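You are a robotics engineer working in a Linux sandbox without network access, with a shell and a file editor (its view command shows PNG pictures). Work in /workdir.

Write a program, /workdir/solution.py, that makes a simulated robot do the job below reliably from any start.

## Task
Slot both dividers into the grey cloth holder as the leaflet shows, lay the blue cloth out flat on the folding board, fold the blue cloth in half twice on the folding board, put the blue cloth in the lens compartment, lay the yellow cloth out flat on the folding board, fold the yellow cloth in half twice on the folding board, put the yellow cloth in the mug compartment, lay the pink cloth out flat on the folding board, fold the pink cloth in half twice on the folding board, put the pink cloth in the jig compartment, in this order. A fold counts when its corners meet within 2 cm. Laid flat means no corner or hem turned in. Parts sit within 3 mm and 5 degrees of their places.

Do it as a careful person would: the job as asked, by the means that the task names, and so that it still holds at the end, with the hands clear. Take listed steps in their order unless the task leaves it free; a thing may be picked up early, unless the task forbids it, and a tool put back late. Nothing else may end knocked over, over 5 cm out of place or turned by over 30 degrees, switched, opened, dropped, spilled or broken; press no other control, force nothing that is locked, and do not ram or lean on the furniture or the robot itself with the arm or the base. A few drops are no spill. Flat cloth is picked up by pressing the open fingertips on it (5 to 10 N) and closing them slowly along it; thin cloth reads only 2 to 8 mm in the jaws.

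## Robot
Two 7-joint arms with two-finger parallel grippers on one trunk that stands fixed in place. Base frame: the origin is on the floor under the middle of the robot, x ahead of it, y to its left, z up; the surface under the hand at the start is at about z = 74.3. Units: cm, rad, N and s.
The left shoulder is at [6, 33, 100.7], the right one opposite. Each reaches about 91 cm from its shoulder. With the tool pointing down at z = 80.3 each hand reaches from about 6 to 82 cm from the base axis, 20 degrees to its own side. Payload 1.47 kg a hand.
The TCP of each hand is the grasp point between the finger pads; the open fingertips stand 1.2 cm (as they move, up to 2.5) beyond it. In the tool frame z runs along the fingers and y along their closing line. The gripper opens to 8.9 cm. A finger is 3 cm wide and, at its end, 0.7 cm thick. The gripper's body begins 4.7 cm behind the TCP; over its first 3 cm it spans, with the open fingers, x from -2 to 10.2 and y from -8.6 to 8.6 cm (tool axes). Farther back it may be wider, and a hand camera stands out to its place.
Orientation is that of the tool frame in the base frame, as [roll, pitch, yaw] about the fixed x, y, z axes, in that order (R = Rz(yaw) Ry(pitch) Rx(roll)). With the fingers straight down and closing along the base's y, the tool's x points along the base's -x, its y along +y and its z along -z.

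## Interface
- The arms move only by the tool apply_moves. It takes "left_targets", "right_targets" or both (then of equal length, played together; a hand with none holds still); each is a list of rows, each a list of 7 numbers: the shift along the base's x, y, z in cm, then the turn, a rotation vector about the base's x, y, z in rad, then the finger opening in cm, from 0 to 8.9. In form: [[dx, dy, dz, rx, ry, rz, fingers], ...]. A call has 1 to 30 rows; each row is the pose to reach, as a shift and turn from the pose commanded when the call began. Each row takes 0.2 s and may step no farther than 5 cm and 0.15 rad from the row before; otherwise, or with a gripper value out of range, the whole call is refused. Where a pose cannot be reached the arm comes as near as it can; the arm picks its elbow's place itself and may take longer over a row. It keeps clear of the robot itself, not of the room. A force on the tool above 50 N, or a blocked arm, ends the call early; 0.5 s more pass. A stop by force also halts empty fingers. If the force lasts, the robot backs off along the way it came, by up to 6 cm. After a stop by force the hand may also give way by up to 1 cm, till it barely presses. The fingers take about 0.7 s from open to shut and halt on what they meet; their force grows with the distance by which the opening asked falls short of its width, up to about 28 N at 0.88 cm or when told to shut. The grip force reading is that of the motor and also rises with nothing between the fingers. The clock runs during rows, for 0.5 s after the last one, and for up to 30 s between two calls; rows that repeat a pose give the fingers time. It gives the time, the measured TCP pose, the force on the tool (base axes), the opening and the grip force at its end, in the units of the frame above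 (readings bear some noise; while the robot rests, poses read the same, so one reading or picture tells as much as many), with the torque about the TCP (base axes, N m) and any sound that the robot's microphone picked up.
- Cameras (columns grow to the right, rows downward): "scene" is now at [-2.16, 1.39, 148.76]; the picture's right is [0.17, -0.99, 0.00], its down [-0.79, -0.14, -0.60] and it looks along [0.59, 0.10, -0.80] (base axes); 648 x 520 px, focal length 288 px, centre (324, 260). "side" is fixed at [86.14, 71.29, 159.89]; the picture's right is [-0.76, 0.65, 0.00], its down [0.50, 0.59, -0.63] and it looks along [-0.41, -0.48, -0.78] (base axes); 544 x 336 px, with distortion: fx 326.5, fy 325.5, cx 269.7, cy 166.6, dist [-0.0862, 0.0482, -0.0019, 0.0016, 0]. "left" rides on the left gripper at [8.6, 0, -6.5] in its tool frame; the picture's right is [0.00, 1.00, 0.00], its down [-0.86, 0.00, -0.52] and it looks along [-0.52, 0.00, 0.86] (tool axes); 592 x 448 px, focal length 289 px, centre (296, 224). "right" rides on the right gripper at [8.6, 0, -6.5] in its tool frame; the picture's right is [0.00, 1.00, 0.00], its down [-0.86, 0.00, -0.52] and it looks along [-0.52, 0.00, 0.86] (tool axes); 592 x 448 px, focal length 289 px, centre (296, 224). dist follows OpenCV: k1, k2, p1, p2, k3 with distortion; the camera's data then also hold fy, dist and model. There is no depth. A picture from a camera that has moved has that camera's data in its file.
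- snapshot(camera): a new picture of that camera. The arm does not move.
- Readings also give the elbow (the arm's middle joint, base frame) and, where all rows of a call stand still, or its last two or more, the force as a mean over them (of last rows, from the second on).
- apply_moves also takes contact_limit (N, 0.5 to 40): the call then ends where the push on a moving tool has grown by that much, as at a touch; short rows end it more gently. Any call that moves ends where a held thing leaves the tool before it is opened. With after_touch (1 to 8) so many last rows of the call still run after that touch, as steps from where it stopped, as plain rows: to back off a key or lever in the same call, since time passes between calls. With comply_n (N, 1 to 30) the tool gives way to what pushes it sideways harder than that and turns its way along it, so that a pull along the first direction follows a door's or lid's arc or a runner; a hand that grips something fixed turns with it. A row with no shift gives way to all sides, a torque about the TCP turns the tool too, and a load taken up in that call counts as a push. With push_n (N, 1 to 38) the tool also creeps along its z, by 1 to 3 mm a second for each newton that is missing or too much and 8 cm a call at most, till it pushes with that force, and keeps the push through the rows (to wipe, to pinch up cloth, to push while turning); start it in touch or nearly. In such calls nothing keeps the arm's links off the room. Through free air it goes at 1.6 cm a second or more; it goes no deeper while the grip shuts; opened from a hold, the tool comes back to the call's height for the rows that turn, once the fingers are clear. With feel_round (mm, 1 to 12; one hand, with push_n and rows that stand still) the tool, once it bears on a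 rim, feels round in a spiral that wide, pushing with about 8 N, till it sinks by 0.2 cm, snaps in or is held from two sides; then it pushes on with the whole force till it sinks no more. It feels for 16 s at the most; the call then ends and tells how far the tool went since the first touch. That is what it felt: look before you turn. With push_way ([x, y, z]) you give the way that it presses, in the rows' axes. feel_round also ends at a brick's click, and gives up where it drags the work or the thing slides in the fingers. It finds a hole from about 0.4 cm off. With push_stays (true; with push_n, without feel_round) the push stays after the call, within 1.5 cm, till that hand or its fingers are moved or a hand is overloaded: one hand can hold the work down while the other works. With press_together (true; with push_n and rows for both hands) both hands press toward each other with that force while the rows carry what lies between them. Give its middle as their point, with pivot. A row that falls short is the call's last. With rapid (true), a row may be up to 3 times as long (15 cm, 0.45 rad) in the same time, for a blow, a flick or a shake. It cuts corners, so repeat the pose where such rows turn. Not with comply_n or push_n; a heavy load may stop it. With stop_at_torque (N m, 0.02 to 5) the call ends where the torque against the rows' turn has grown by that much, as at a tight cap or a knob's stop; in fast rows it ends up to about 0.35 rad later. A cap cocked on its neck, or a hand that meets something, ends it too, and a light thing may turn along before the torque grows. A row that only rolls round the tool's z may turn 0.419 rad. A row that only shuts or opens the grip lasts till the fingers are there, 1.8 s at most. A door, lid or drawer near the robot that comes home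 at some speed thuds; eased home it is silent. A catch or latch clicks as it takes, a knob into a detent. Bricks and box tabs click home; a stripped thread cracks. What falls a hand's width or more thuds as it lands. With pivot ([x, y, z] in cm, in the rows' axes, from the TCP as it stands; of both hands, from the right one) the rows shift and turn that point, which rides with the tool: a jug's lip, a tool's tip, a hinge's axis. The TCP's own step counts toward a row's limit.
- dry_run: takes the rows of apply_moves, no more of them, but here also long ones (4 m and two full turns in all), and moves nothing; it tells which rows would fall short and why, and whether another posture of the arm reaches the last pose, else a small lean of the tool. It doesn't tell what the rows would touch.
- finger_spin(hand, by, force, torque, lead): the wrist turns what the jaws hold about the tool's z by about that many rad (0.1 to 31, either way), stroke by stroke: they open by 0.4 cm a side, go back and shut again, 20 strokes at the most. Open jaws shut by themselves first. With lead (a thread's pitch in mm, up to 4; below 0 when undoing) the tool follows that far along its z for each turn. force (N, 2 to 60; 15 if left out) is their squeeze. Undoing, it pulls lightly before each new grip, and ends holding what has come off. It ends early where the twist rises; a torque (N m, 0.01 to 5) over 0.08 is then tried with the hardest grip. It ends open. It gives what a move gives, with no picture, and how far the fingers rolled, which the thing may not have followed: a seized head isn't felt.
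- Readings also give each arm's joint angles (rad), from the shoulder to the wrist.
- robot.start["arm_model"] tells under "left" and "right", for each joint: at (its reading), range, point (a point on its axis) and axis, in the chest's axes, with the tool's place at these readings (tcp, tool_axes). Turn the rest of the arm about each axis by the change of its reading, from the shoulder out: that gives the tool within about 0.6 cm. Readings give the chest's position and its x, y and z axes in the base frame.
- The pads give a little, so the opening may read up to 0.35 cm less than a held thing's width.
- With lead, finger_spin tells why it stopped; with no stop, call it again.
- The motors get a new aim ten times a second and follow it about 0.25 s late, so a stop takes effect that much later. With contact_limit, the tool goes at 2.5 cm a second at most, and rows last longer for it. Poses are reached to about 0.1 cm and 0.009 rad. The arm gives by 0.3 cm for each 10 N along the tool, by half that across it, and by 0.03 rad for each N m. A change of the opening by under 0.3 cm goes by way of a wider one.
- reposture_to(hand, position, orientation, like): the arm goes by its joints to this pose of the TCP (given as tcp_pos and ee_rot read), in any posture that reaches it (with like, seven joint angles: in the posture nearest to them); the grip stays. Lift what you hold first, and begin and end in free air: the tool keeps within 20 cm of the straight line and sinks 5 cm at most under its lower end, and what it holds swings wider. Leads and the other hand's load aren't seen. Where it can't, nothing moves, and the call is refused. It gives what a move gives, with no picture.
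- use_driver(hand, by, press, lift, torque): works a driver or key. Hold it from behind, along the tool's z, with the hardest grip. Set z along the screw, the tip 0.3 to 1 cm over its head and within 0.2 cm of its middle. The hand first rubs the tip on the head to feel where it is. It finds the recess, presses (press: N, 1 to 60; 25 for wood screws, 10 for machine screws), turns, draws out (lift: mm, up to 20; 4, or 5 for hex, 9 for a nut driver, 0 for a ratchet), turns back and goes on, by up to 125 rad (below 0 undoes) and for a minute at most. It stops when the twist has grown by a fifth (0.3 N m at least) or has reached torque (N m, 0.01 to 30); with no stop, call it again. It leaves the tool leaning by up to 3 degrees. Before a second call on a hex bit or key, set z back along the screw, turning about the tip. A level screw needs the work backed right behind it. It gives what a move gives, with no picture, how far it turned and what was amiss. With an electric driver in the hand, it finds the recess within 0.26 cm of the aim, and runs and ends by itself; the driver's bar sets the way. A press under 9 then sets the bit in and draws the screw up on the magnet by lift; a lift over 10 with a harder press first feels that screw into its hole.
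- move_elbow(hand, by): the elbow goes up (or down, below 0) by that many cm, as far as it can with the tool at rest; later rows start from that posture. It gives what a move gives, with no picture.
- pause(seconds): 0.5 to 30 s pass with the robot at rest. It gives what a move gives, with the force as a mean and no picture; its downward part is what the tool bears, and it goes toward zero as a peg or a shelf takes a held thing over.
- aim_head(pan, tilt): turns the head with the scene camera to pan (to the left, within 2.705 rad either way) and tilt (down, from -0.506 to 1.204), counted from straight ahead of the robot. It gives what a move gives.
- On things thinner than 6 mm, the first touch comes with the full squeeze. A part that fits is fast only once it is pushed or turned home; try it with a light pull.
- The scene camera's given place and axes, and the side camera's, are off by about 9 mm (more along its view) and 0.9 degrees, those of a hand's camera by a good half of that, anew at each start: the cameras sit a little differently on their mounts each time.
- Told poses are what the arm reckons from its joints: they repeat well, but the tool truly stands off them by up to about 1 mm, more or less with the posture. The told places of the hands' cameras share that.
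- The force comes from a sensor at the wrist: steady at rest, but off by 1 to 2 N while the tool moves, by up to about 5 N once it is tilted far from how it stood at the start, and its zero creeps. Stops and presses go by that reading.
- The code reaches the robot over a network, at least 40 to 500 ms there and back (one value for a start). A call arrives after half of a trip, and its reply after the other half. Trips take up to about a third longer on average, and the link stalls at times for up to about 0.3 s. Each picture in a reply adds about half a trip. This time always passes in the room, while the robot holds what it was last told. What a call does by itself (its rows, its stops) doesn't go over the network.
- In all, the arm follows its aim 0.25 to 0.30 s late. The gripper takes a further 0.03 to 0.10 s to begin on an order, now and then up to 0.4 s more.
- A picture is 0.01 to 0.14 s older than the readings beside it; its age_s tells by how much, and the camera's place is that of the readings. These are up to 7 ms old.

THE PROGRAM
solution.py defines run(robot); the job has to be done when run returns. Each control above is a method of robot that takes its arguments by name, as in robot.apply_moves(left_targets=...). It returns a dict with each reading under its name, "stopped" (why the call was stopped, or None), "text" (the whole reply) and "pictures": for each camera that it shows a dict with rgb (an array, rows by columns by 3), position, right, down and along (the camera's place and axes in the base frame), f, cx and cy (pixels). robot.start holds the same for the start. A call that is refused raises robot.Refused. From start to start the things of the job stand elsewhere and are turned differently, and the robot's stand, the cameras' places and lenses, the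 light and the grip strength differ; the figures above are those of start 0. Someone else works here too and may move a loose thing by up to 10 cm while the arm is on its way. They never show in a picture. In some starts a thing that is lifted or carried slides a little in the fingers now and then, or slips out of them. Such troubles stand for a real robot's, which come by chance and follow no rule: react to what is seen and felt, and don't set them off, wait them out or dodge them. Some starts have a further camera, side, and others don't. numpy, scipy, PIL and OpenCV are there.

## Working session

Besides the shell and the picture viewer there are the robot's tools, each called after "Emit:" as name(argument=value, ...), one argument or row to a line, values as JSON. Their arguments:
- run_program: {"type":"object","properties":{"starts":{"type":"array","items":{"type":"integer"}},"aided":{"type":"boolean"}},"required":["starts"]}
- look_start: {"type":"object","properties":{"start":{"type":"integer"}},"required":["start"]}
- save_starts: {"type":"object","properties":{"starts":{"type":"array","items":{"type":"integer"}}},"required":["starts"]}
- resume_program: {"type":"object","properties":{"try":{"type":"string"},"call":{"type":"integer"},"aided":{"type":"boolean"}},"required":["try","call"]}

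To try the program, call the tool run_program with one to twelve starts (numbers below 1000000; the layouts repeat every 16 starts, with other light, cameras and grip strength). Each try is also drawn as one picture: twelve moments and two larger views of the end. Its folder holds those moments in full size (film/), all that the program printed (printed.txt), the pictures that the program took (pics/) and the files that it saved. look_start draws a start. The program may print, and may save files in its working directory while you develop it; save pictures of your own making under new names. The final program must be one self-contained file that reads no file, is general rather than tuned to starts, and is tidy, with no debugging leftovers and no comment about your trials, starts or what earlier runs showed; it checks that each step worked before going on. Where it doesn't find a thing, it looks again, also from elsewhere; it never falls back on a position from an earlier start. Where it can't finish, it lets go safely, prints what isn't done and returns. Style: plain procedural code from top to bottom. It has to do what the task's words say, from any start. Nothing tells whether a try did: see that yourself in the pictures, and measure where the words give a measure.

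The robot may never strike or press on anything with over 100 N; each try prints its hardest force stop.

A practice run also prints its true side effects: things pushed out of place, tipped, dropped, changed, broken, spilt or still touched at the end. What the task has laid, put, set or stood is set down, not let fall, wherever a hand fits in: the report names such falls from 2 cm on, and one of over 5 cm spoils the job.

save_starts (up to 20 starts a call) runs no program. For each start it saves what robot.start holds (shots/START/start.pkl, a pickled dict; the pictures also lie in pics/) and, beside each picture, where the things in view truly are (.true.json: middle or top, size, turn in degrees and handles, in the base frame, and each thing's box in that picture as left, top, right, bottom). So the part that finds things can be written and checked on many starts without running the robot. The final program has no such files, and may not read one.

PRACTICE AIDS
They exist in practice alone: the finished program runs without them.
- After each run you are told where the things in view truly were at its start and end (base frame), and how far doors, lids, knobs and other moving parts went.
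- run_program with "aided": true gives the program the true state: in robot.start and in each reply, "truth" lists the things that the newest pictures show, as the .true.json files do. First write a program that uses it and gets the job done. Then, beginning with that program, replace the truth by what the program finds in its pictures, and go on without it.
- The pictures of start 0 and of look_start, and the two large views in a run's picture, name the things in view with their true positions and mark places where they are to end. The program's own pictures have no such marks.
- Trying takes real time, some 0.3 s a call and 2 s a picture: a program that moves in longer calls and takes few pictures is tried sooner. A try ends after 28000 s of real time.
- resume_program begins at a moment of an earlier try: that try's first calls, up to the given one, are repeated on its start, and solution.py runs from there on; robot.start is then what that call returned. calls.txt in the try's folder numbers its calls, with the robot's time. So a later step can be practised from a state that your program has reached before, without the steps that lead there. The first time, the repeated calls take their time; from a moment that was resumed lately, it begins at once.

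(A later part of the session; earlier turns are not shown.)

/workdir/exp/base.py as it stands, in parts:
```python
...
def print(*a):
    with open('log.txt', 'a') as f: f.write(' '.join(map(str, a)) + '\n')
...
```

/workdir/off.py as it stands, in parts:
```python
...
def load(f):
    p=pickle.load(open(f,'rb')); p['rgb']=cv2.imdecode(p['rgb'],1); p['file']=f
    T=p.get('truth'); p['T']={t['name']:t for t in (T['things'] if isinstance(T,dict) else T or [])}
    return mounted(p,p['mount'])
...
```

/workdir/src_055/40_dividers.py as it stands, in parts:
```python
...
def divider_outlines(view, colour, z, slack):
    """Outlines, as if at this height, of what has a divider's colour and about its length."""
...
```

View /workdir/view/a.png

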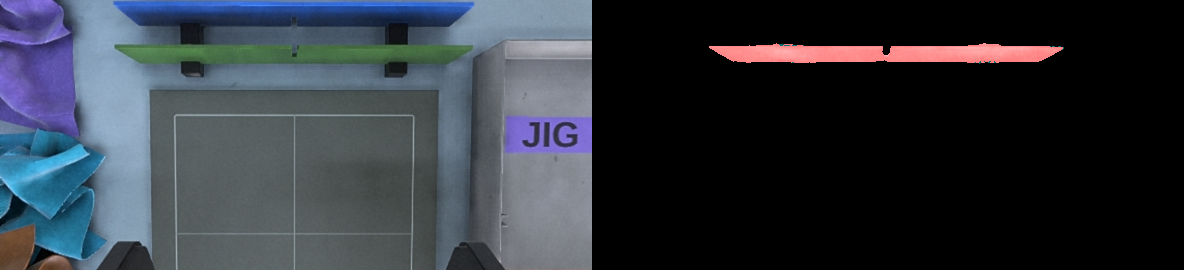

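```bash
cd /workdir && sed -n 1,106p src/30_survey.py; sed -n 136,222p src/30_survey.py; cat > t24.py <<'EOF'
from off import *
import glob
for d in sorted(glob.glob('runs/05[45]_*')):
    p=load(d+'/p017.pkl'); print(d[5:],{h:np.round(m,3).tolist() for h,m in p['mount'].items() if h=='right'},np.round(p['known']['board'],2)[2:].tolist(),[round(max(cv2.minAreaRect(o.astype(np.float32))[1]),1) for o in divider_outlines(p,'green',78.8,5)])
EOF
python3 t24.py
```

```text
# ---------------------------------------------------------------- board and holder

def thin_lines(view):
    """Per pixel, how much brighter it is than a dark, grey ground close around it."""
    grey = cv2.GaussianBlur(view["rgb"].astype(np.float32).mean(axis=2), (0, 0), 0.7)
    ground = cv2.morphologyEx(grey, cv2.MORPH_OPEN, np.ones((7, 7)))
    return (grey - ground) / (ground + 10)


def find_board(view, z):
    """The folding board's frame, from its white grid, or None."""
    points = level_grid((5, -90), (100, 90), z, 4)
    lines, _ = resample(view, thin_lines(view), points)
    lines = cv2.GaussianBlur(np.minimum(lines, 0.12), (0, 0), 1.2)[::2, ::2]
    patch = level_grid((-20, -20), (20.1, 20.1), 0, 2)
    best, frame = 0.7, None
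    for yaw in np.radians(np.arange(-44, 46, 2)):
        local = np.abs(into_frame(np.array([0, 0, 0, yaw]), patch.reshape(-1, 3))[:, :2])
        off = np.minimum(local, np.abs(local - GRID)).min(axis=1)
        inside = local.max(axis=1) < GRID + 1
        pattern = np.exp(-(off / 0.6) ** 2) * inside
        pattern = (pattern - pattern[inside].mean()) * inside
        pattern = (pattern / pattern[pattern > 0].sum() / 0.04).reshape(patch.shape[:2])
        _, score, _, (i, j) = cv2.minMaxLoc(cv2.filter2D(lines, -1, pattern, borderType=cv2.BORDER_CONSTANT))
        if score > best:
            best, frame = score, np.append(points[2 * j, 2 * i], yaw)
    return frame


def board_crossings(view, frame):
    """The crossings of the board's white lines, as pairs of place on the board and pixel."""
    lines = thin_lines(view)
    across = np.arange(-0.9, 0.91, 0.03)
    along = np.concatenate([np.arange(-11.5, -1, 0.1), np.arange(1.1, 11.55, 0.1)])
    fitted = {}
    for axis, place in itertools.product((0, 1), (-GRID, 0, GRID)):
        local = np.zeros((len(along), len(across), 3))
        local[..., axis], local[..., 1 - axis] = np.meshgrid(place + across, along)
        strip, seen = resample(view, lines, from_frame(frame, local.reshape(-1, 3)).reshape(local.shape))
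        strip = gaussian_filter1d(strip.reshape(-1, 7, len(across)).mean(axis=1), 2, axis=1)
        good = seen.reshape(len(strip), -1).all(axis=1) & (strip.max(axis=1) - np.median(strip, axis=1) > 0.06)
        weight = np.maximum(strip - 0.6 * strip.max(axis=1, keepdims=True), 0) + 1e-9
        found, at = weight @ across / weight.sum(axis=1), along.reshape(-1, 7).mean(axis=1)
        for slack in (0.4, 0.15, 0.06, 0.06):
            if good.sum() < 17:
                break
            line = np.polyfit(at[good], found[good], 1)
            good &= np.abs(np.polyval(line, at) - found) < slack
        else:
            fitted[axis, place] = line + [0, place]
    pairs = []
    for x, y in itertools.product((-GRID, 0, GRID), repeat=2):
        if (0, x) in fitted and (1, y) in fitted:
            (a, b), (c, d) = fitted[0, x], fitted[1, y]
            crossing = np.append(np.linalg.solve([[1, -a], [-c, 1]], [b, d]), 0)
            pairs.append(((x, y, 0), project(view, from_frame(frame, crossing))))
    return pairs


def find_labels(view, z):
    """The middles of the coloured labels on the holder's floor that this view shows whole."""
    found = {}
    for colour in LABELS:
        for outline in patches(colourfulness(view, colour) > (0.42 if colour == "yellow" else 0.3), 60):
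            if not in_picture(view, outline).all():
                continue
            hull = cv2.convexHull(on_level(view, outline, z)[:, :2].astype(np.float32))
            short, long = sorted(cv2.minAreaRect(hull)[1])
            if abs(short - 4) < 0.9 and abs(long - 10) < 1 and cv2.contourArea(hull) > 0.85 * short * long:
                found[colour] = np.append(middle_of(hull), z)
    return found


def holder_frame(labels):
    """The holder's frame from two or three of its labels, or None if they do not fit it."""
    if len(labels) < 2:
        return None
    seen = np.array(list(labels.values()))
    own = np.array([LABELS[colour] for colour in labels])
    a, b = (own - own.mean(axis=0)) @ [1, 1j, 0], (seen - seen.mean(axis=0)) @ [1, 1j, 0]
    frame = np.array([0, 0, 0, np.angle(np.vdot(a, b))])
    frame[:3] = (seen - from_frame(frame, own)).mean(axis=0)
    return frame if np.abs(seen - from_frame(frame, own)).max() < 1.0 else None


def calibrate(job, sightings):
    """Fit both hand cameras' mounts and the frames of board and holder to all sightings."""
    def unpack(x):
        mounts = {"left": x[:6], "right": x[6:12]}
        return mounts, {"board": np.insert(x[12:15], 2, job["board"][2]), "holder": x[15:19]}

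    def misfit(x):
        mounts, frames = unpack(x)
        errors = [x[:12] / np.tile([0.6, 0.6, 0.6, 0.012, 0.012, 0.012], 2) * 1.5]
        for picture, thing, pairs in sightings:
            own, pixels = map(np.array, zip(*pairs))
            errors.append((project(mounted(picture, mounts), from_frame(frames[thing], own)) - pixels).ravel())
        return np.concatenate(errors)

    first = np.concatenate([np.zeros(12), job["board"][[0, 1, 3]], job["holder"]])
    fit = least_squares(misfit, first, loss="soft_l1", x_scale="jac")
    job["mount"], frames = unpack(fit.x)
    job.update(frames)
    return np.median(np.abs(fit.fun[12:]))


def hand_search(job, finder, places):
    """What the finder makes of a close look at one of these places, or None."""
    for place in places:
        hand = min(HANDS, key=lambda h: np.linalg.norm(parked(job, h)[:3] - place))
        park(job, [OTHER[hand]])
        found = finder(look_at(job, hand, place, 46))
        if found is not None:
            return found
    return None


def locate_board(job):
    """Look for the board with the head till it is seen in the same place with the hands out of the way."""
    def finder(view):
        return find_board(view, WORK_LEVEL)

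    for _ in range(5):
        seen = head_search(job, finder)
        if seen is None:
            move(job, {h: changed(job["pose"][h], by=(0, 12 * SIDE[h], 0)) for h in HANDS})
        elif "board" in job and np.linalg.norm(seen - job["board"]) < 3:
            return
        else:
            job["board"] = seen
            park(job)
    raise Unfinished("the folding board is not to be seen")


def locate_holder(job):
    def finder(view):
        return holder_frame(find_labels(view, job["board"][2]))

    job["holder"] = head_search(job, finder)
    if job["holder"] is None:
        job["holder"] = hand_search(job, finder, from_frame(job["board"], [[0, y, 0] for y in (-35, -50, 35)]))
    if job["holder"] is None:
        raise Unfinished("the cloth holder is not to be seen")


def views_round(job, hand, frame, height):
    """Looks at a place from both sides with the hand turned alike, and from above with it turned."""
    ahead = azimuth(job, hand, frame)
    for swing, aside in ((-1.3, 0), (0, -12), (0, 12), (1.3, 0)):
        target = frame[:3] + np.append(aside * heading(ahead + np.pi / 2), 0)
        yield look_at(job, hand, target, height, ahead + swing, -0.1 * heading(ahead + swing))


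def front_edge(job, pictures):
    """Where the table ends in front of the board: the place along the board's x at which the brightness jumps."""
    local = level_grid((-28, -14), (-BOARD / 2 - 0.7, 14), -BOARD_THICK, 10)
    points = from_frame(job["board"], local.reshape(-1, 3)).reshape(local.shape)
    jumps = 0
    for picture in pictures:
        grey, seen = resample(mounted(picture, job["mount"]), picture["rgb"].astype(np.float32).mean(axis=2), points)
        jumps += (np.diff(grey, axis=1) * (seen[:, 1:] & seen[:, :-1])).sum(axis=0)
    return local[0, np.abs(gaussian_filter1d(jumps, 1)).argmax(), 0] + 0.05


def survey(job):
    """Find board and holder, feel the board's height and calibrate the hand cameras on them."""
    locate_board(job)
    locate_holder(job)
    sightings = []
    job["level"] = {}
    for hand in HANDS:
        park(job, [OTHER[hand]])
        for view in views_round(job, hand, job["board"], 38):
            seen = find_board(view, job["board"][2])
            if seen is not None and np.linalg.norm(seen - job["board"]) < 7:
                job["board"] = seen
                sightings.append((view, "board", board_crossings(view, seen)))
        if not sightings:
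            raise Unfinished("the folding board is not to be seen from close by")
        move(job, {hand: within_reach(job, hand, pose(job["board"], job["board"][2] + 3, job["pose"][hand][3] - 0.7))})
        touch_down(job, hand, job["board"][2] - 3, step=0.45)
        job["level"][hand] = job["pose"][hand][2]
        rise(job, [hand], job["level"][hand] + 15)
    for view in views_round(job, "right", job["holder"], 30):
        labels = find_labels(view, job["holder"][2])
        sightings.append((view, "holder", [(LABELS[c], project(view, labels[c])) for c in labels]))
    job["board"][2] = np.mean(list(job["level"].values()))
    job["table"] = job["board"][2] - BOARD_THICK
    if calibrate(job, [s for s in sightings if s[2]]) > 2:
        raise Unfinished("the views of board and holder do not agree")
    job["front"] = front_edge(job, [picture for picture, thing, _ in sightings if thing == "board"])


054_start208 {'right': [-0.066, -0.381, -0.455, 0.001, 0.01, -0.002]} [74.29, 0.0] [33.5]
054_start209 {'right': [-0.008, -0.044, -0.049, 0.003, 0.004, 0.001]} [74.29, 0.0] [31.0]
054_start210 {'right': [-0.015, -0.101, 0.305, -0.001, 0.004, -0.003]} [74.3, 0.0] [33.6]
054_start212 {'right': [0.204, 0.572, -1.144, 0.001, -0.001, 0.006]} [74.28, 0.0] [33.4]
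054_start213 {'right': [-0.13, -0.162, -0.833, 0.003, -0.004, -0.0]} [74.29, 0.0] [33.5]
054_start214 {'right': [-0.252, -0.53, 0.165, 0.009, -0.001, 0.002]} [74.25, 0.0] [33.4]
054_start215 {'right': [0.176, 0.388, -0.361, -0.001, -0.008, 0.002]} [74.25, 0.0] [33.5]
054_start217 {'right': [-0.186, 0.505, 0.752, -0.012, 0.01, 0.004]} [74.31, 0.0] [33.5]
054_start219 {'right': [-0.145, 0.495, -0.292, -0.006, -0.012, 0.003]} [74.26, -0.0] [33.4]
054_start221 {'right': [-0.281, 0.128, -0.521, 0.002, -0.003, 0.0]} [74.38, -0.0] [32.1]
054_start222 {'right': [0.184, -0.464, 1.017, 0.005, 0.004, -0.002]} [74.31, 0.0] [33.2]
054_start223 {'right': [-0.25, 0.188, -0.89, -0.011, -0.003, 0.004]} [74.3, 0.0] [33.4]
055_start224 {'right': [-0.171, -0.347, -1.209, 0.002, -0.0, -0.002]} [74.29, -0.0] [33.4]
055_start225 {'right': [-0.115, 0.198, 0.175, 0.003, 0.006, 0.003]} [74.33, 0.0] [33.6]
055_start226 {'right': [-0.067, -0.035, -0.029, 0.0, 0.007, -0.01]} [74.35, 0.0] [33.7]
055_start228 {'right': [0.008, 0.053, -0.413, 0.008, 0.005, 0.004]} [74.32, 0.0] [33.5]
055_start229 {'right': [0.079, -0.06, -0.31, 0.0, -0.004, 0.007]} [74.25, -0.0] [33.3]
055_start230 {'right': [0.172, 0.336, -0.714, -0.001, 0.004, 0.001]} [74.31, 0.0] [33.6]
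055_start231 {'right': [-0.118, -0.263, -1.044, 0.004, 0.002, -0.006]} [74.24, -0.0] [33.1]
055_start232 {'right': [0.019, -0.091, -0.014, 0.008, -0.0, 0.001]} [74.3, 0.0] [33.6]
055_start234 {'right': [-0.085, -0.024, -0.893, 0.0, 0.002, 0.003]} [74.25, -0.0] [33.4]
055_start237 {'right': [-0.065, 0.357, 0.089, -0.002, -0.0, -0.003]} [74.36, 0.0] [35.5]
055_start238 {'right': [0.137, -0.461, 0.51, 0.003, 0.006, 0.0]} [74.28, 0.0] [33.4]
055_start239 {'right': [0.42, 0.054, 0.371, 0.001, 0.003, 0.012]} [74.3, 0.0] [33.4]
```

```bash
cd /workdir && wc -l src/* && cat src/00_head.py src/10_motion.py src/20_camera.py
```

```text
  115 src/00_head.py
  130 src/10_motion.py
   89 src/20_camera.py
  222 src/30_survey.py
  323 src/40_dividers.py
  172 src/45_outline.py
  530 src/50_cloth.py
  298 src/60_fold.py
   41 src/99_run.py
 1920 total
"""Slot two dividers into the cloth holder, then lay out, fold and stow three cloths.

A hand pose is the vector (x, y, z, yaw, lean x, lean y, opening): the place of the shut
fingertips, the direction in which the hand camera stands out, the angle by which the
fingers point away from straight down, and the finger opening. Units are cm, rad and N.
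"""
import contextlib
import itertools

import cv2
import numpy as np
from scipy.ndimage import gaussian_filter1d, maximum_filter1d
from scipy.optimize import least_squares
from scipy.spatial.transform import Rotation

# The robot.
HANDS = ("left", "right")
SIDE = {"left": 1, "right": -1}
OTHER = {"left": "right", "right": "left"}
TIP = 2.45              # shut fingertips beyond the TCP
WIDE = 8.9              # full finger opening
FINGER = 3.0            # width of a finger
FINGER_LINK = 5.5       # the fingers swing on links this long, and so draw back as they open
HAND_LENGTH = 27.15     # fingertips to wrist, along the tool
WRIST_OFFSET = 7.6      # tool axis to wrist
ARM_LENGTH = 64.9       # shoulder to wrist, stretched
HANDS_APART = 13.0      # least distance between the shut hands
PLATFORM = 16.1         # front edge of the plate that the arms stand on
DOWN = [0, 0, -1]
UP = np.array([0, 0, 1])
CAMERA_AT = np.array([8.6, 0.0, -6.5 - TIP])    # from the fingertips, in tool axes

# The things.
WORK_LEVEL = 74.3       # rough height of the work surface, till it has been touched
BOARD = 32.0
BOARD_THICK = 0.3
CLOTH = 26.0
GRID = 13.23            # spacing of the white lines on the folding board
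HOLDER = 34.2
HOLDER_FLOOR = 0.1      # above the top of the board
DIVIDER_LENGTH = 33.8
DIVIDER_THICK = 0.4
DIVIDER_HEIGHT = 4.5
BITE = 4.7              # from a cloth's edge to the inner finger, for a pinch
INSET = 1.6             # from the other edge to the middle of the fingers
HANG = 23.0             # of a cloth, below the fingers that hold its hem
SCOOP_ROLL = 0.62       # of the hand that grips a cloth at the table's edge
SCOOP_DEPTH = 3.15      # from the cloth's edge to those fingertips
CREEP = 0.9             # of the inner layers towards the open end, as a strip is folded
DIP = 0.11              # tilt at which a divider's first end goes into its slot
SLOTS = {"green": np.pi / 2, "orange": 0.0}     # in the leaflet's order, as yaw in the holder
NOTCH = {"green": 1, "orange": -1}              # up or down
SEARCH_PLACES = [(0, 0, 0), (0, 32, 0), (20, 32, 0), (0, 55, 0), (0, -37, 0), (20, 0, 0)]       # round the board
LABELS = {"blue": (-8.6, 8.6, 0), "yellow": (-8.6, -8.6, 0), "pink": (8.6, 8.6, 0)}
HUES = {"blue": (214, 22), "yellow": (46, 15), "pink": (350, 22), "green": (137, 28), "orange": (21, 10)}
TINTS = {"blue": (-1, 0, 1), "yellow": (0.4, 0.6, -1.2), "pink": (1, -1.5, 0.5)}      # weights of red, green, blue


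class Unfinished(Exception):
    """A step of the job could not be completed."""


# ---------------------------------------------------------------- geometry

def unit(v):
    return np.asarray(v, float) / max(np.linalg.norm(v), 1e-9)


def heading(angle):
    return np.array([np.cos(angle), np.sin(angle)])


def bearing(v):
    return np.arctan2(v[1], v[0])


def wrapped(angle, near=0.0, period=2 * np.pi):
    return near + (angle - near + period / 2) % period - period / 2


def from_frame(frame, points):
    """Base coordinates of points given in a level frame (x, y, z, yaw)."""
    return Rotation.from_euler("z", frame[3]).apply(np.array(points, float)) + frame[:3]


def into_frame(frame, points):
    return Rotation.from_euler("z", -frame[3]).apply(np.array(points, float) - frame[:3])


def pose(xy, z, yaw, lean=(0.0, 0.0), opening=0.0):
    return np.array([xy[0], xy[1], z, yaw, lean[0], lean[1], opening], float)


def changed(q, xy=None, z=None, yaw=None, lean=None, opening=None, by=None):
    q = np.array(q, float)
    for where, value in ((slice(0, 2), xy), (2, z), (3, yaw), (slice(4, 6), lean), (6, opening)):
        if value is not None:
            q[where] = value
    if by is not None:
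        q[:len(by)] += by
    return q


def tool_axes(q):
    turn = Rotation.from_rotvec([q[5], -q[4], 0]) * Rotation.from_euler("z", q[3])
    return turn.as_matrix() * [1, -1, -1]


def pose_of(tip, axes, near_yaw, opening):
    down = axes[:, 2]
    lean = unit(down[:2]) * np.arctan2(np.hypot(*down[:2]), -down[2])
    out = Rotation.from_rotvec([-lean[1], lean[0], 0]).apply(axes[:, 0].copy())
    return pose(tip, tip[2], wrapped(bearing(out), near_yaw), lean, opening)


def swung(q, pivot, turn):
    """A pose, turned about a point by a rotation vector."""
    rotation = Rotation.from_rotvec(turn)
    return pose_of(pivot + rotation.apply(q[:3] - pivot), rotation.as_matrix() @ tool_axes(q), q[3] + turn[2], q[6])


def drawn_back(opening):
    """How much shorter the fingers are at an opening than at their longest."""
    return FINGER_LINK - np.sqrt(FINGER_LINK ** 2 - (opening / 2 - 0.9) ** 2)


# ---------------------------------------------------------------- moving

def connect(robot):
    """The record of all that is known of the robot and the things."""
    start = robot.start
    job = {"robot": robot, "pose": {}, "aim": {}, "shoulder": {}, "mount": {}, "slotted": 0}
    job["opening"] = {h: min(start[h + "_opening"], WIDE) for h in HANDS}
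    for hand in HANDS:
        joint = np.array(start["arm_model"][hand]["point"][0])
        job["shoulder"][hand] = start["chest position"] + joint @ np.array(start["chest axes"])
    take_readings(job, start)
    return job


def take_readings(job, reply):
    job["reply"] = reply
    for hand in HANDS:
        axes = Rotation.from_euler("xyz", reply[hand + "_ee_rot"]).as_matrix()
        tip = reply[hand + "_tcp_pos"] + TIP * axes[:, 2]
        near = azimuth(job, hand, tip) + SIDE[hand] * reply[hand + "_joint angles"][6]
        job["pose"][hand] = pose_of(tip, axes, near, job["opening"][hand])
    return reply


def azimuth(job, hand, point):
    """Direction from the shoulder to a point: the yaw at which the wrist is in mid range."""
    return bearing(np.asarray(point)[:2] - job["shoulder"][hand][:2])


def stretch(job, hand, q):
    """Distance from the shoulder to the wrist at a pose."""
    down = tool_axes(q)[:, 2]
    span = q[:3] - HAND_LENGTH * down - job["shoulder"][hand]
    along = span @ down
    return np.hypot(along, np.linalg.norm(span - along * down) - WRIST_OFFSET)


def within_reach(job, hand, q):
    """The pose, leaning no more than the arm needs to get there."""
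    q = np.array(q, float)
    for _ in range(25):
        if stretch(job, hand, q) < ARM_LENGTH - 2.5:
            break
        q[4:6] += 0.03 * heading(azimuth(job, hand, q))
    return q


def fell_short(reply):
    return bool(reply["stopped"]) or "out of reach" in reply["text"]


def send(job, rows, **options):
    for hand in rows:
        job["opening"][hand] = rows[hand][-1][6]
        job["aim"].pop(hand, None)
    targets = {h + "_targets": np.array(rows[h], float).tolist() for h in rows}
    return take_readings(job, job["robot"].apply_moves(**targets, **options))


def row_between(start, end):
    first, last = tool_axes(start), tool_axes(end)
    shift = end[:3] - start[:3] - TIP * (last - first)[:, 2]
    return [*shift, *Rotation.from_matrix(last @ first.T).as_rotvec(), np.clip(end[6], 0, WIDE)]


def commanded(job, hand):
    """The pose that the hand was last told to take, as far as that is known."""
    return job["aim"].get(hand, job["pose"][hand])


def move(job, ways, step=4.3, turn=0.13, hold=0, **options):
    """Take each hand through its poses, in time with the other. True if it got to the end."""
    ways = {h: np.vstack([commanded(job, h), way]) for h, way in ways.items()}
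    legs = np.diff(np.array(list(ways.values())), axis=1)
    counts = np.maximum(np.linalg.norm(legs[..., :3], axis=2) / step,
                        np.linalg.norm(legs[..., 3:6], axis=2) / turn).max(axis=0)
    times = [i + k / n for i, n in enumerate(counts.astype(int) + 1) for k in range(1, n + 1)]
    times += times[-1:] * hold
    for part in np.array_split(times, (len(times) + 29) // 30):
        poses = {h: np.transpose([np.interp(part, range(len(way)), c) for c in way.T]) for h, way in ways.items()}
        rows = {h: [row_between(commanded(job, h), q) for q in poses[h]] for h in ways}
        if fell_short(send(job, rows, **options)):
            return False
        for hand in ways:
            lag = job["pose"][hand] - poses[hand][-1]
            if np.abs(lag[:3]).max() < 0.25 and np.abs(lag[3:6]).max() < 0.025:
                job["aim"][hand] = poses[hand][-1] + 0.4 * lag
    return True


def set_fingers(job, hands, opening, rows=1, **options):
    """Open or shut the fingers evenly over some rows, with the arms at rest."""
    steps = {h: np.linspace(job["opening"][h], opening, rows + 1)[1:] for h in hands}
    return send(job, {h: [[0] * 6 + [w] for w in steps[h]] for h in hands}, **options)


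def touch_down(job, hand, lowest, force=3.0, step=0.25):
    """Lower the hand till it meets something. The fingertips' height then, or None."""
    if move(job, {hand: changed(commanded(job, hand), z=lowest)}, step=step, contact_limit=force):
        return None
    return job["pose"][hand][2]


def rise(job, hands, z, **options):
    move(job, {h: changed(commanded(job, h), z=max(z, job["pose"][h][2])) for h in hands}, **options)


def untwist(job, hand):
    """Bring an arm that has wound itself up back to its plain posture, with the hand where it is."""
    joints, ahead = job["reply"][hand + "_joint angles"], azimuth(job, hand, job["pose"][hand])
    if max(abs(joints[0] - ahead), abs(joints[2]), abs(joints[4])) > 1.2:
        like = [ahead, 0, 0, joints[3], 0, abs(joints[5]), SIDE[hand] * (job["pose"][hand][3] - ahead)]
        with contextlib.suppress(job["robot"].Refused):
            take_readings(job, job["robot"].reposture_to(
                hand=hand, position=job["reply"][hand + "_tcp_pos"], orientation=job["reply"][hand + "_ee_rot"],
                like=[float(angle) for angle in like]))
            job["aim"].pop(hand, None)


# ---------------------------------------------------------------- seeing

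def photo(job, camera):
    return dict(job["robot"].snapshot(camera=camera)["pictures"][camera], camera=camera)


def mounted(picture, mounts):
    """The picture with its camera's place and axes corrected for how it sits on its mount."""
    mount = mounts.get(picture["camera"], np.zeros(6))
    axes = np.column_stack([picture["right"], picture["down"], picture["along"]])
    return dict(picture, eye=picture["position"] + axes @ mount[:3],
                axes=axes @ Rotation.from_rotvec(mount[3:6]).as_matrix())


def look(job, camera):
    return mounted(photo(job, camera), job["mount"])


def project(view, points):
    local = (np.asarray(points, float) - view["eye"]) @ view["axes"]
    return local[..., :2] / np.maximum(local[..., 2:], 1e-3) * view["f"] + [view["cx"], view["cy"]] - 0.5


def rays(view, pixels):
    flat = (np.asarray(pixels, float) + 0.5 - [view["cx"], view["cy"]]) / view["f"]
    return np.concatenate([flat, np.ones_like(flat[..., :1])], axis=-1) @ view["axes"].T


def on_level(view, pixels, z):
    way = rays(view, pixels)
    return view["eye"] + way * (z - view["eye"][2]) / way[..., 2:]


def in_picture(view, pixels, margin=2):
    size = np.array(view["rgb"].shape[1::-1])
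    return np.all((pixels >= margin) & (pixels <= size - 1 - margin), axis=-1)


def level_grid(low, high, z, per_cm):
    """Points of a level rectangle, with x along the columns and y along the rows."""
    xs, ys = np.meshgrid(*(np.arange(a, b, 1 / per_cm) for a, b in zip(low, high)))
    return np.dstack([xs, ys, np.full_like(xs, z)])


def resample(view, image, points):
    """What an image of this view shows at a grid of points, and which of them it shows."""
    pixels = np.clip(project(view, points), -9, 9999).astype(np.float32)
    return cv2.remap(image, pixels[..., 0], pixels[..., 1], cv2.INTER_LINEAR), in_picture(view, pixels)


def viewing_pose(job, hand, target, height, yaw, slant):
    """A pose whose camera looks down on the target past the open fingers, as steeply as it can."""
    target = np.asarray(target, float)[:3]
    outward = heading(azimuth(job, hand, target))
    for more in np.arange(0, 0.8, 0.04):
        q = pose((0, 0), 0, yaw, 0.33 * heading(yaw) + slant + more * outward, WIDE)
        axes = tool_axes(q)
        q[:3] = target - axes @ (height * np.array([-np.sin(0.33), 0, np.cos(0.33)]) + CAMERA_AT)
        if stretch(job, hand, q) < ARM_LENGTH - 3:
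            break
    return q


def look_at(job, hand, target, height=34.0, yaw=None, slant=(0.0, 0.0)):
    ahead = azimuth(job, hand, target)
    yaw = ahead if yaw is None else wrapped(yaw, ahead)
    move(job, {hand: viewing_pose(job, hand, target, height, yaw, slant)}, hold=2)
    return look(job, hand)


def colourfulness(view, colour):
    """Per pixel, the saturation if the hue is that of the named colour, and else zero."""
    hue, spread = HUES[colour]
    hsv = cv2.cvtColor(cv2.GaussianBlur(view["rgb"].astype(np.float32), (0, 0), 0.7), cv2.COLOR_RGB2HSV)
    near = np.abs(wrapped(hsv[..., 0], hue, 360) - hue) < spread
    return hsv[..., 1] * near * (hsv[..., 2] > 20)


def patches(mask, least):
    """Outlines of a mask's patches of at least so many pixels, the largest first."""
    found = cv2.findContours(mask.astype(np.uint8), cv2.RETR_EXTERNAL, cv2.CHAIN_APPROX_NONE)[0]
    return sorted((c[:, 0] for c in found if cv2.contourArea(c) >= least), key=cv2.contourArea, reverse=True)


def middle_of(outline):
    moments = cv2.moments(np.asarray(outline, np.float32))
    return np.array([moments["m10"], moments["m01"]]) / moments["m00"]
```

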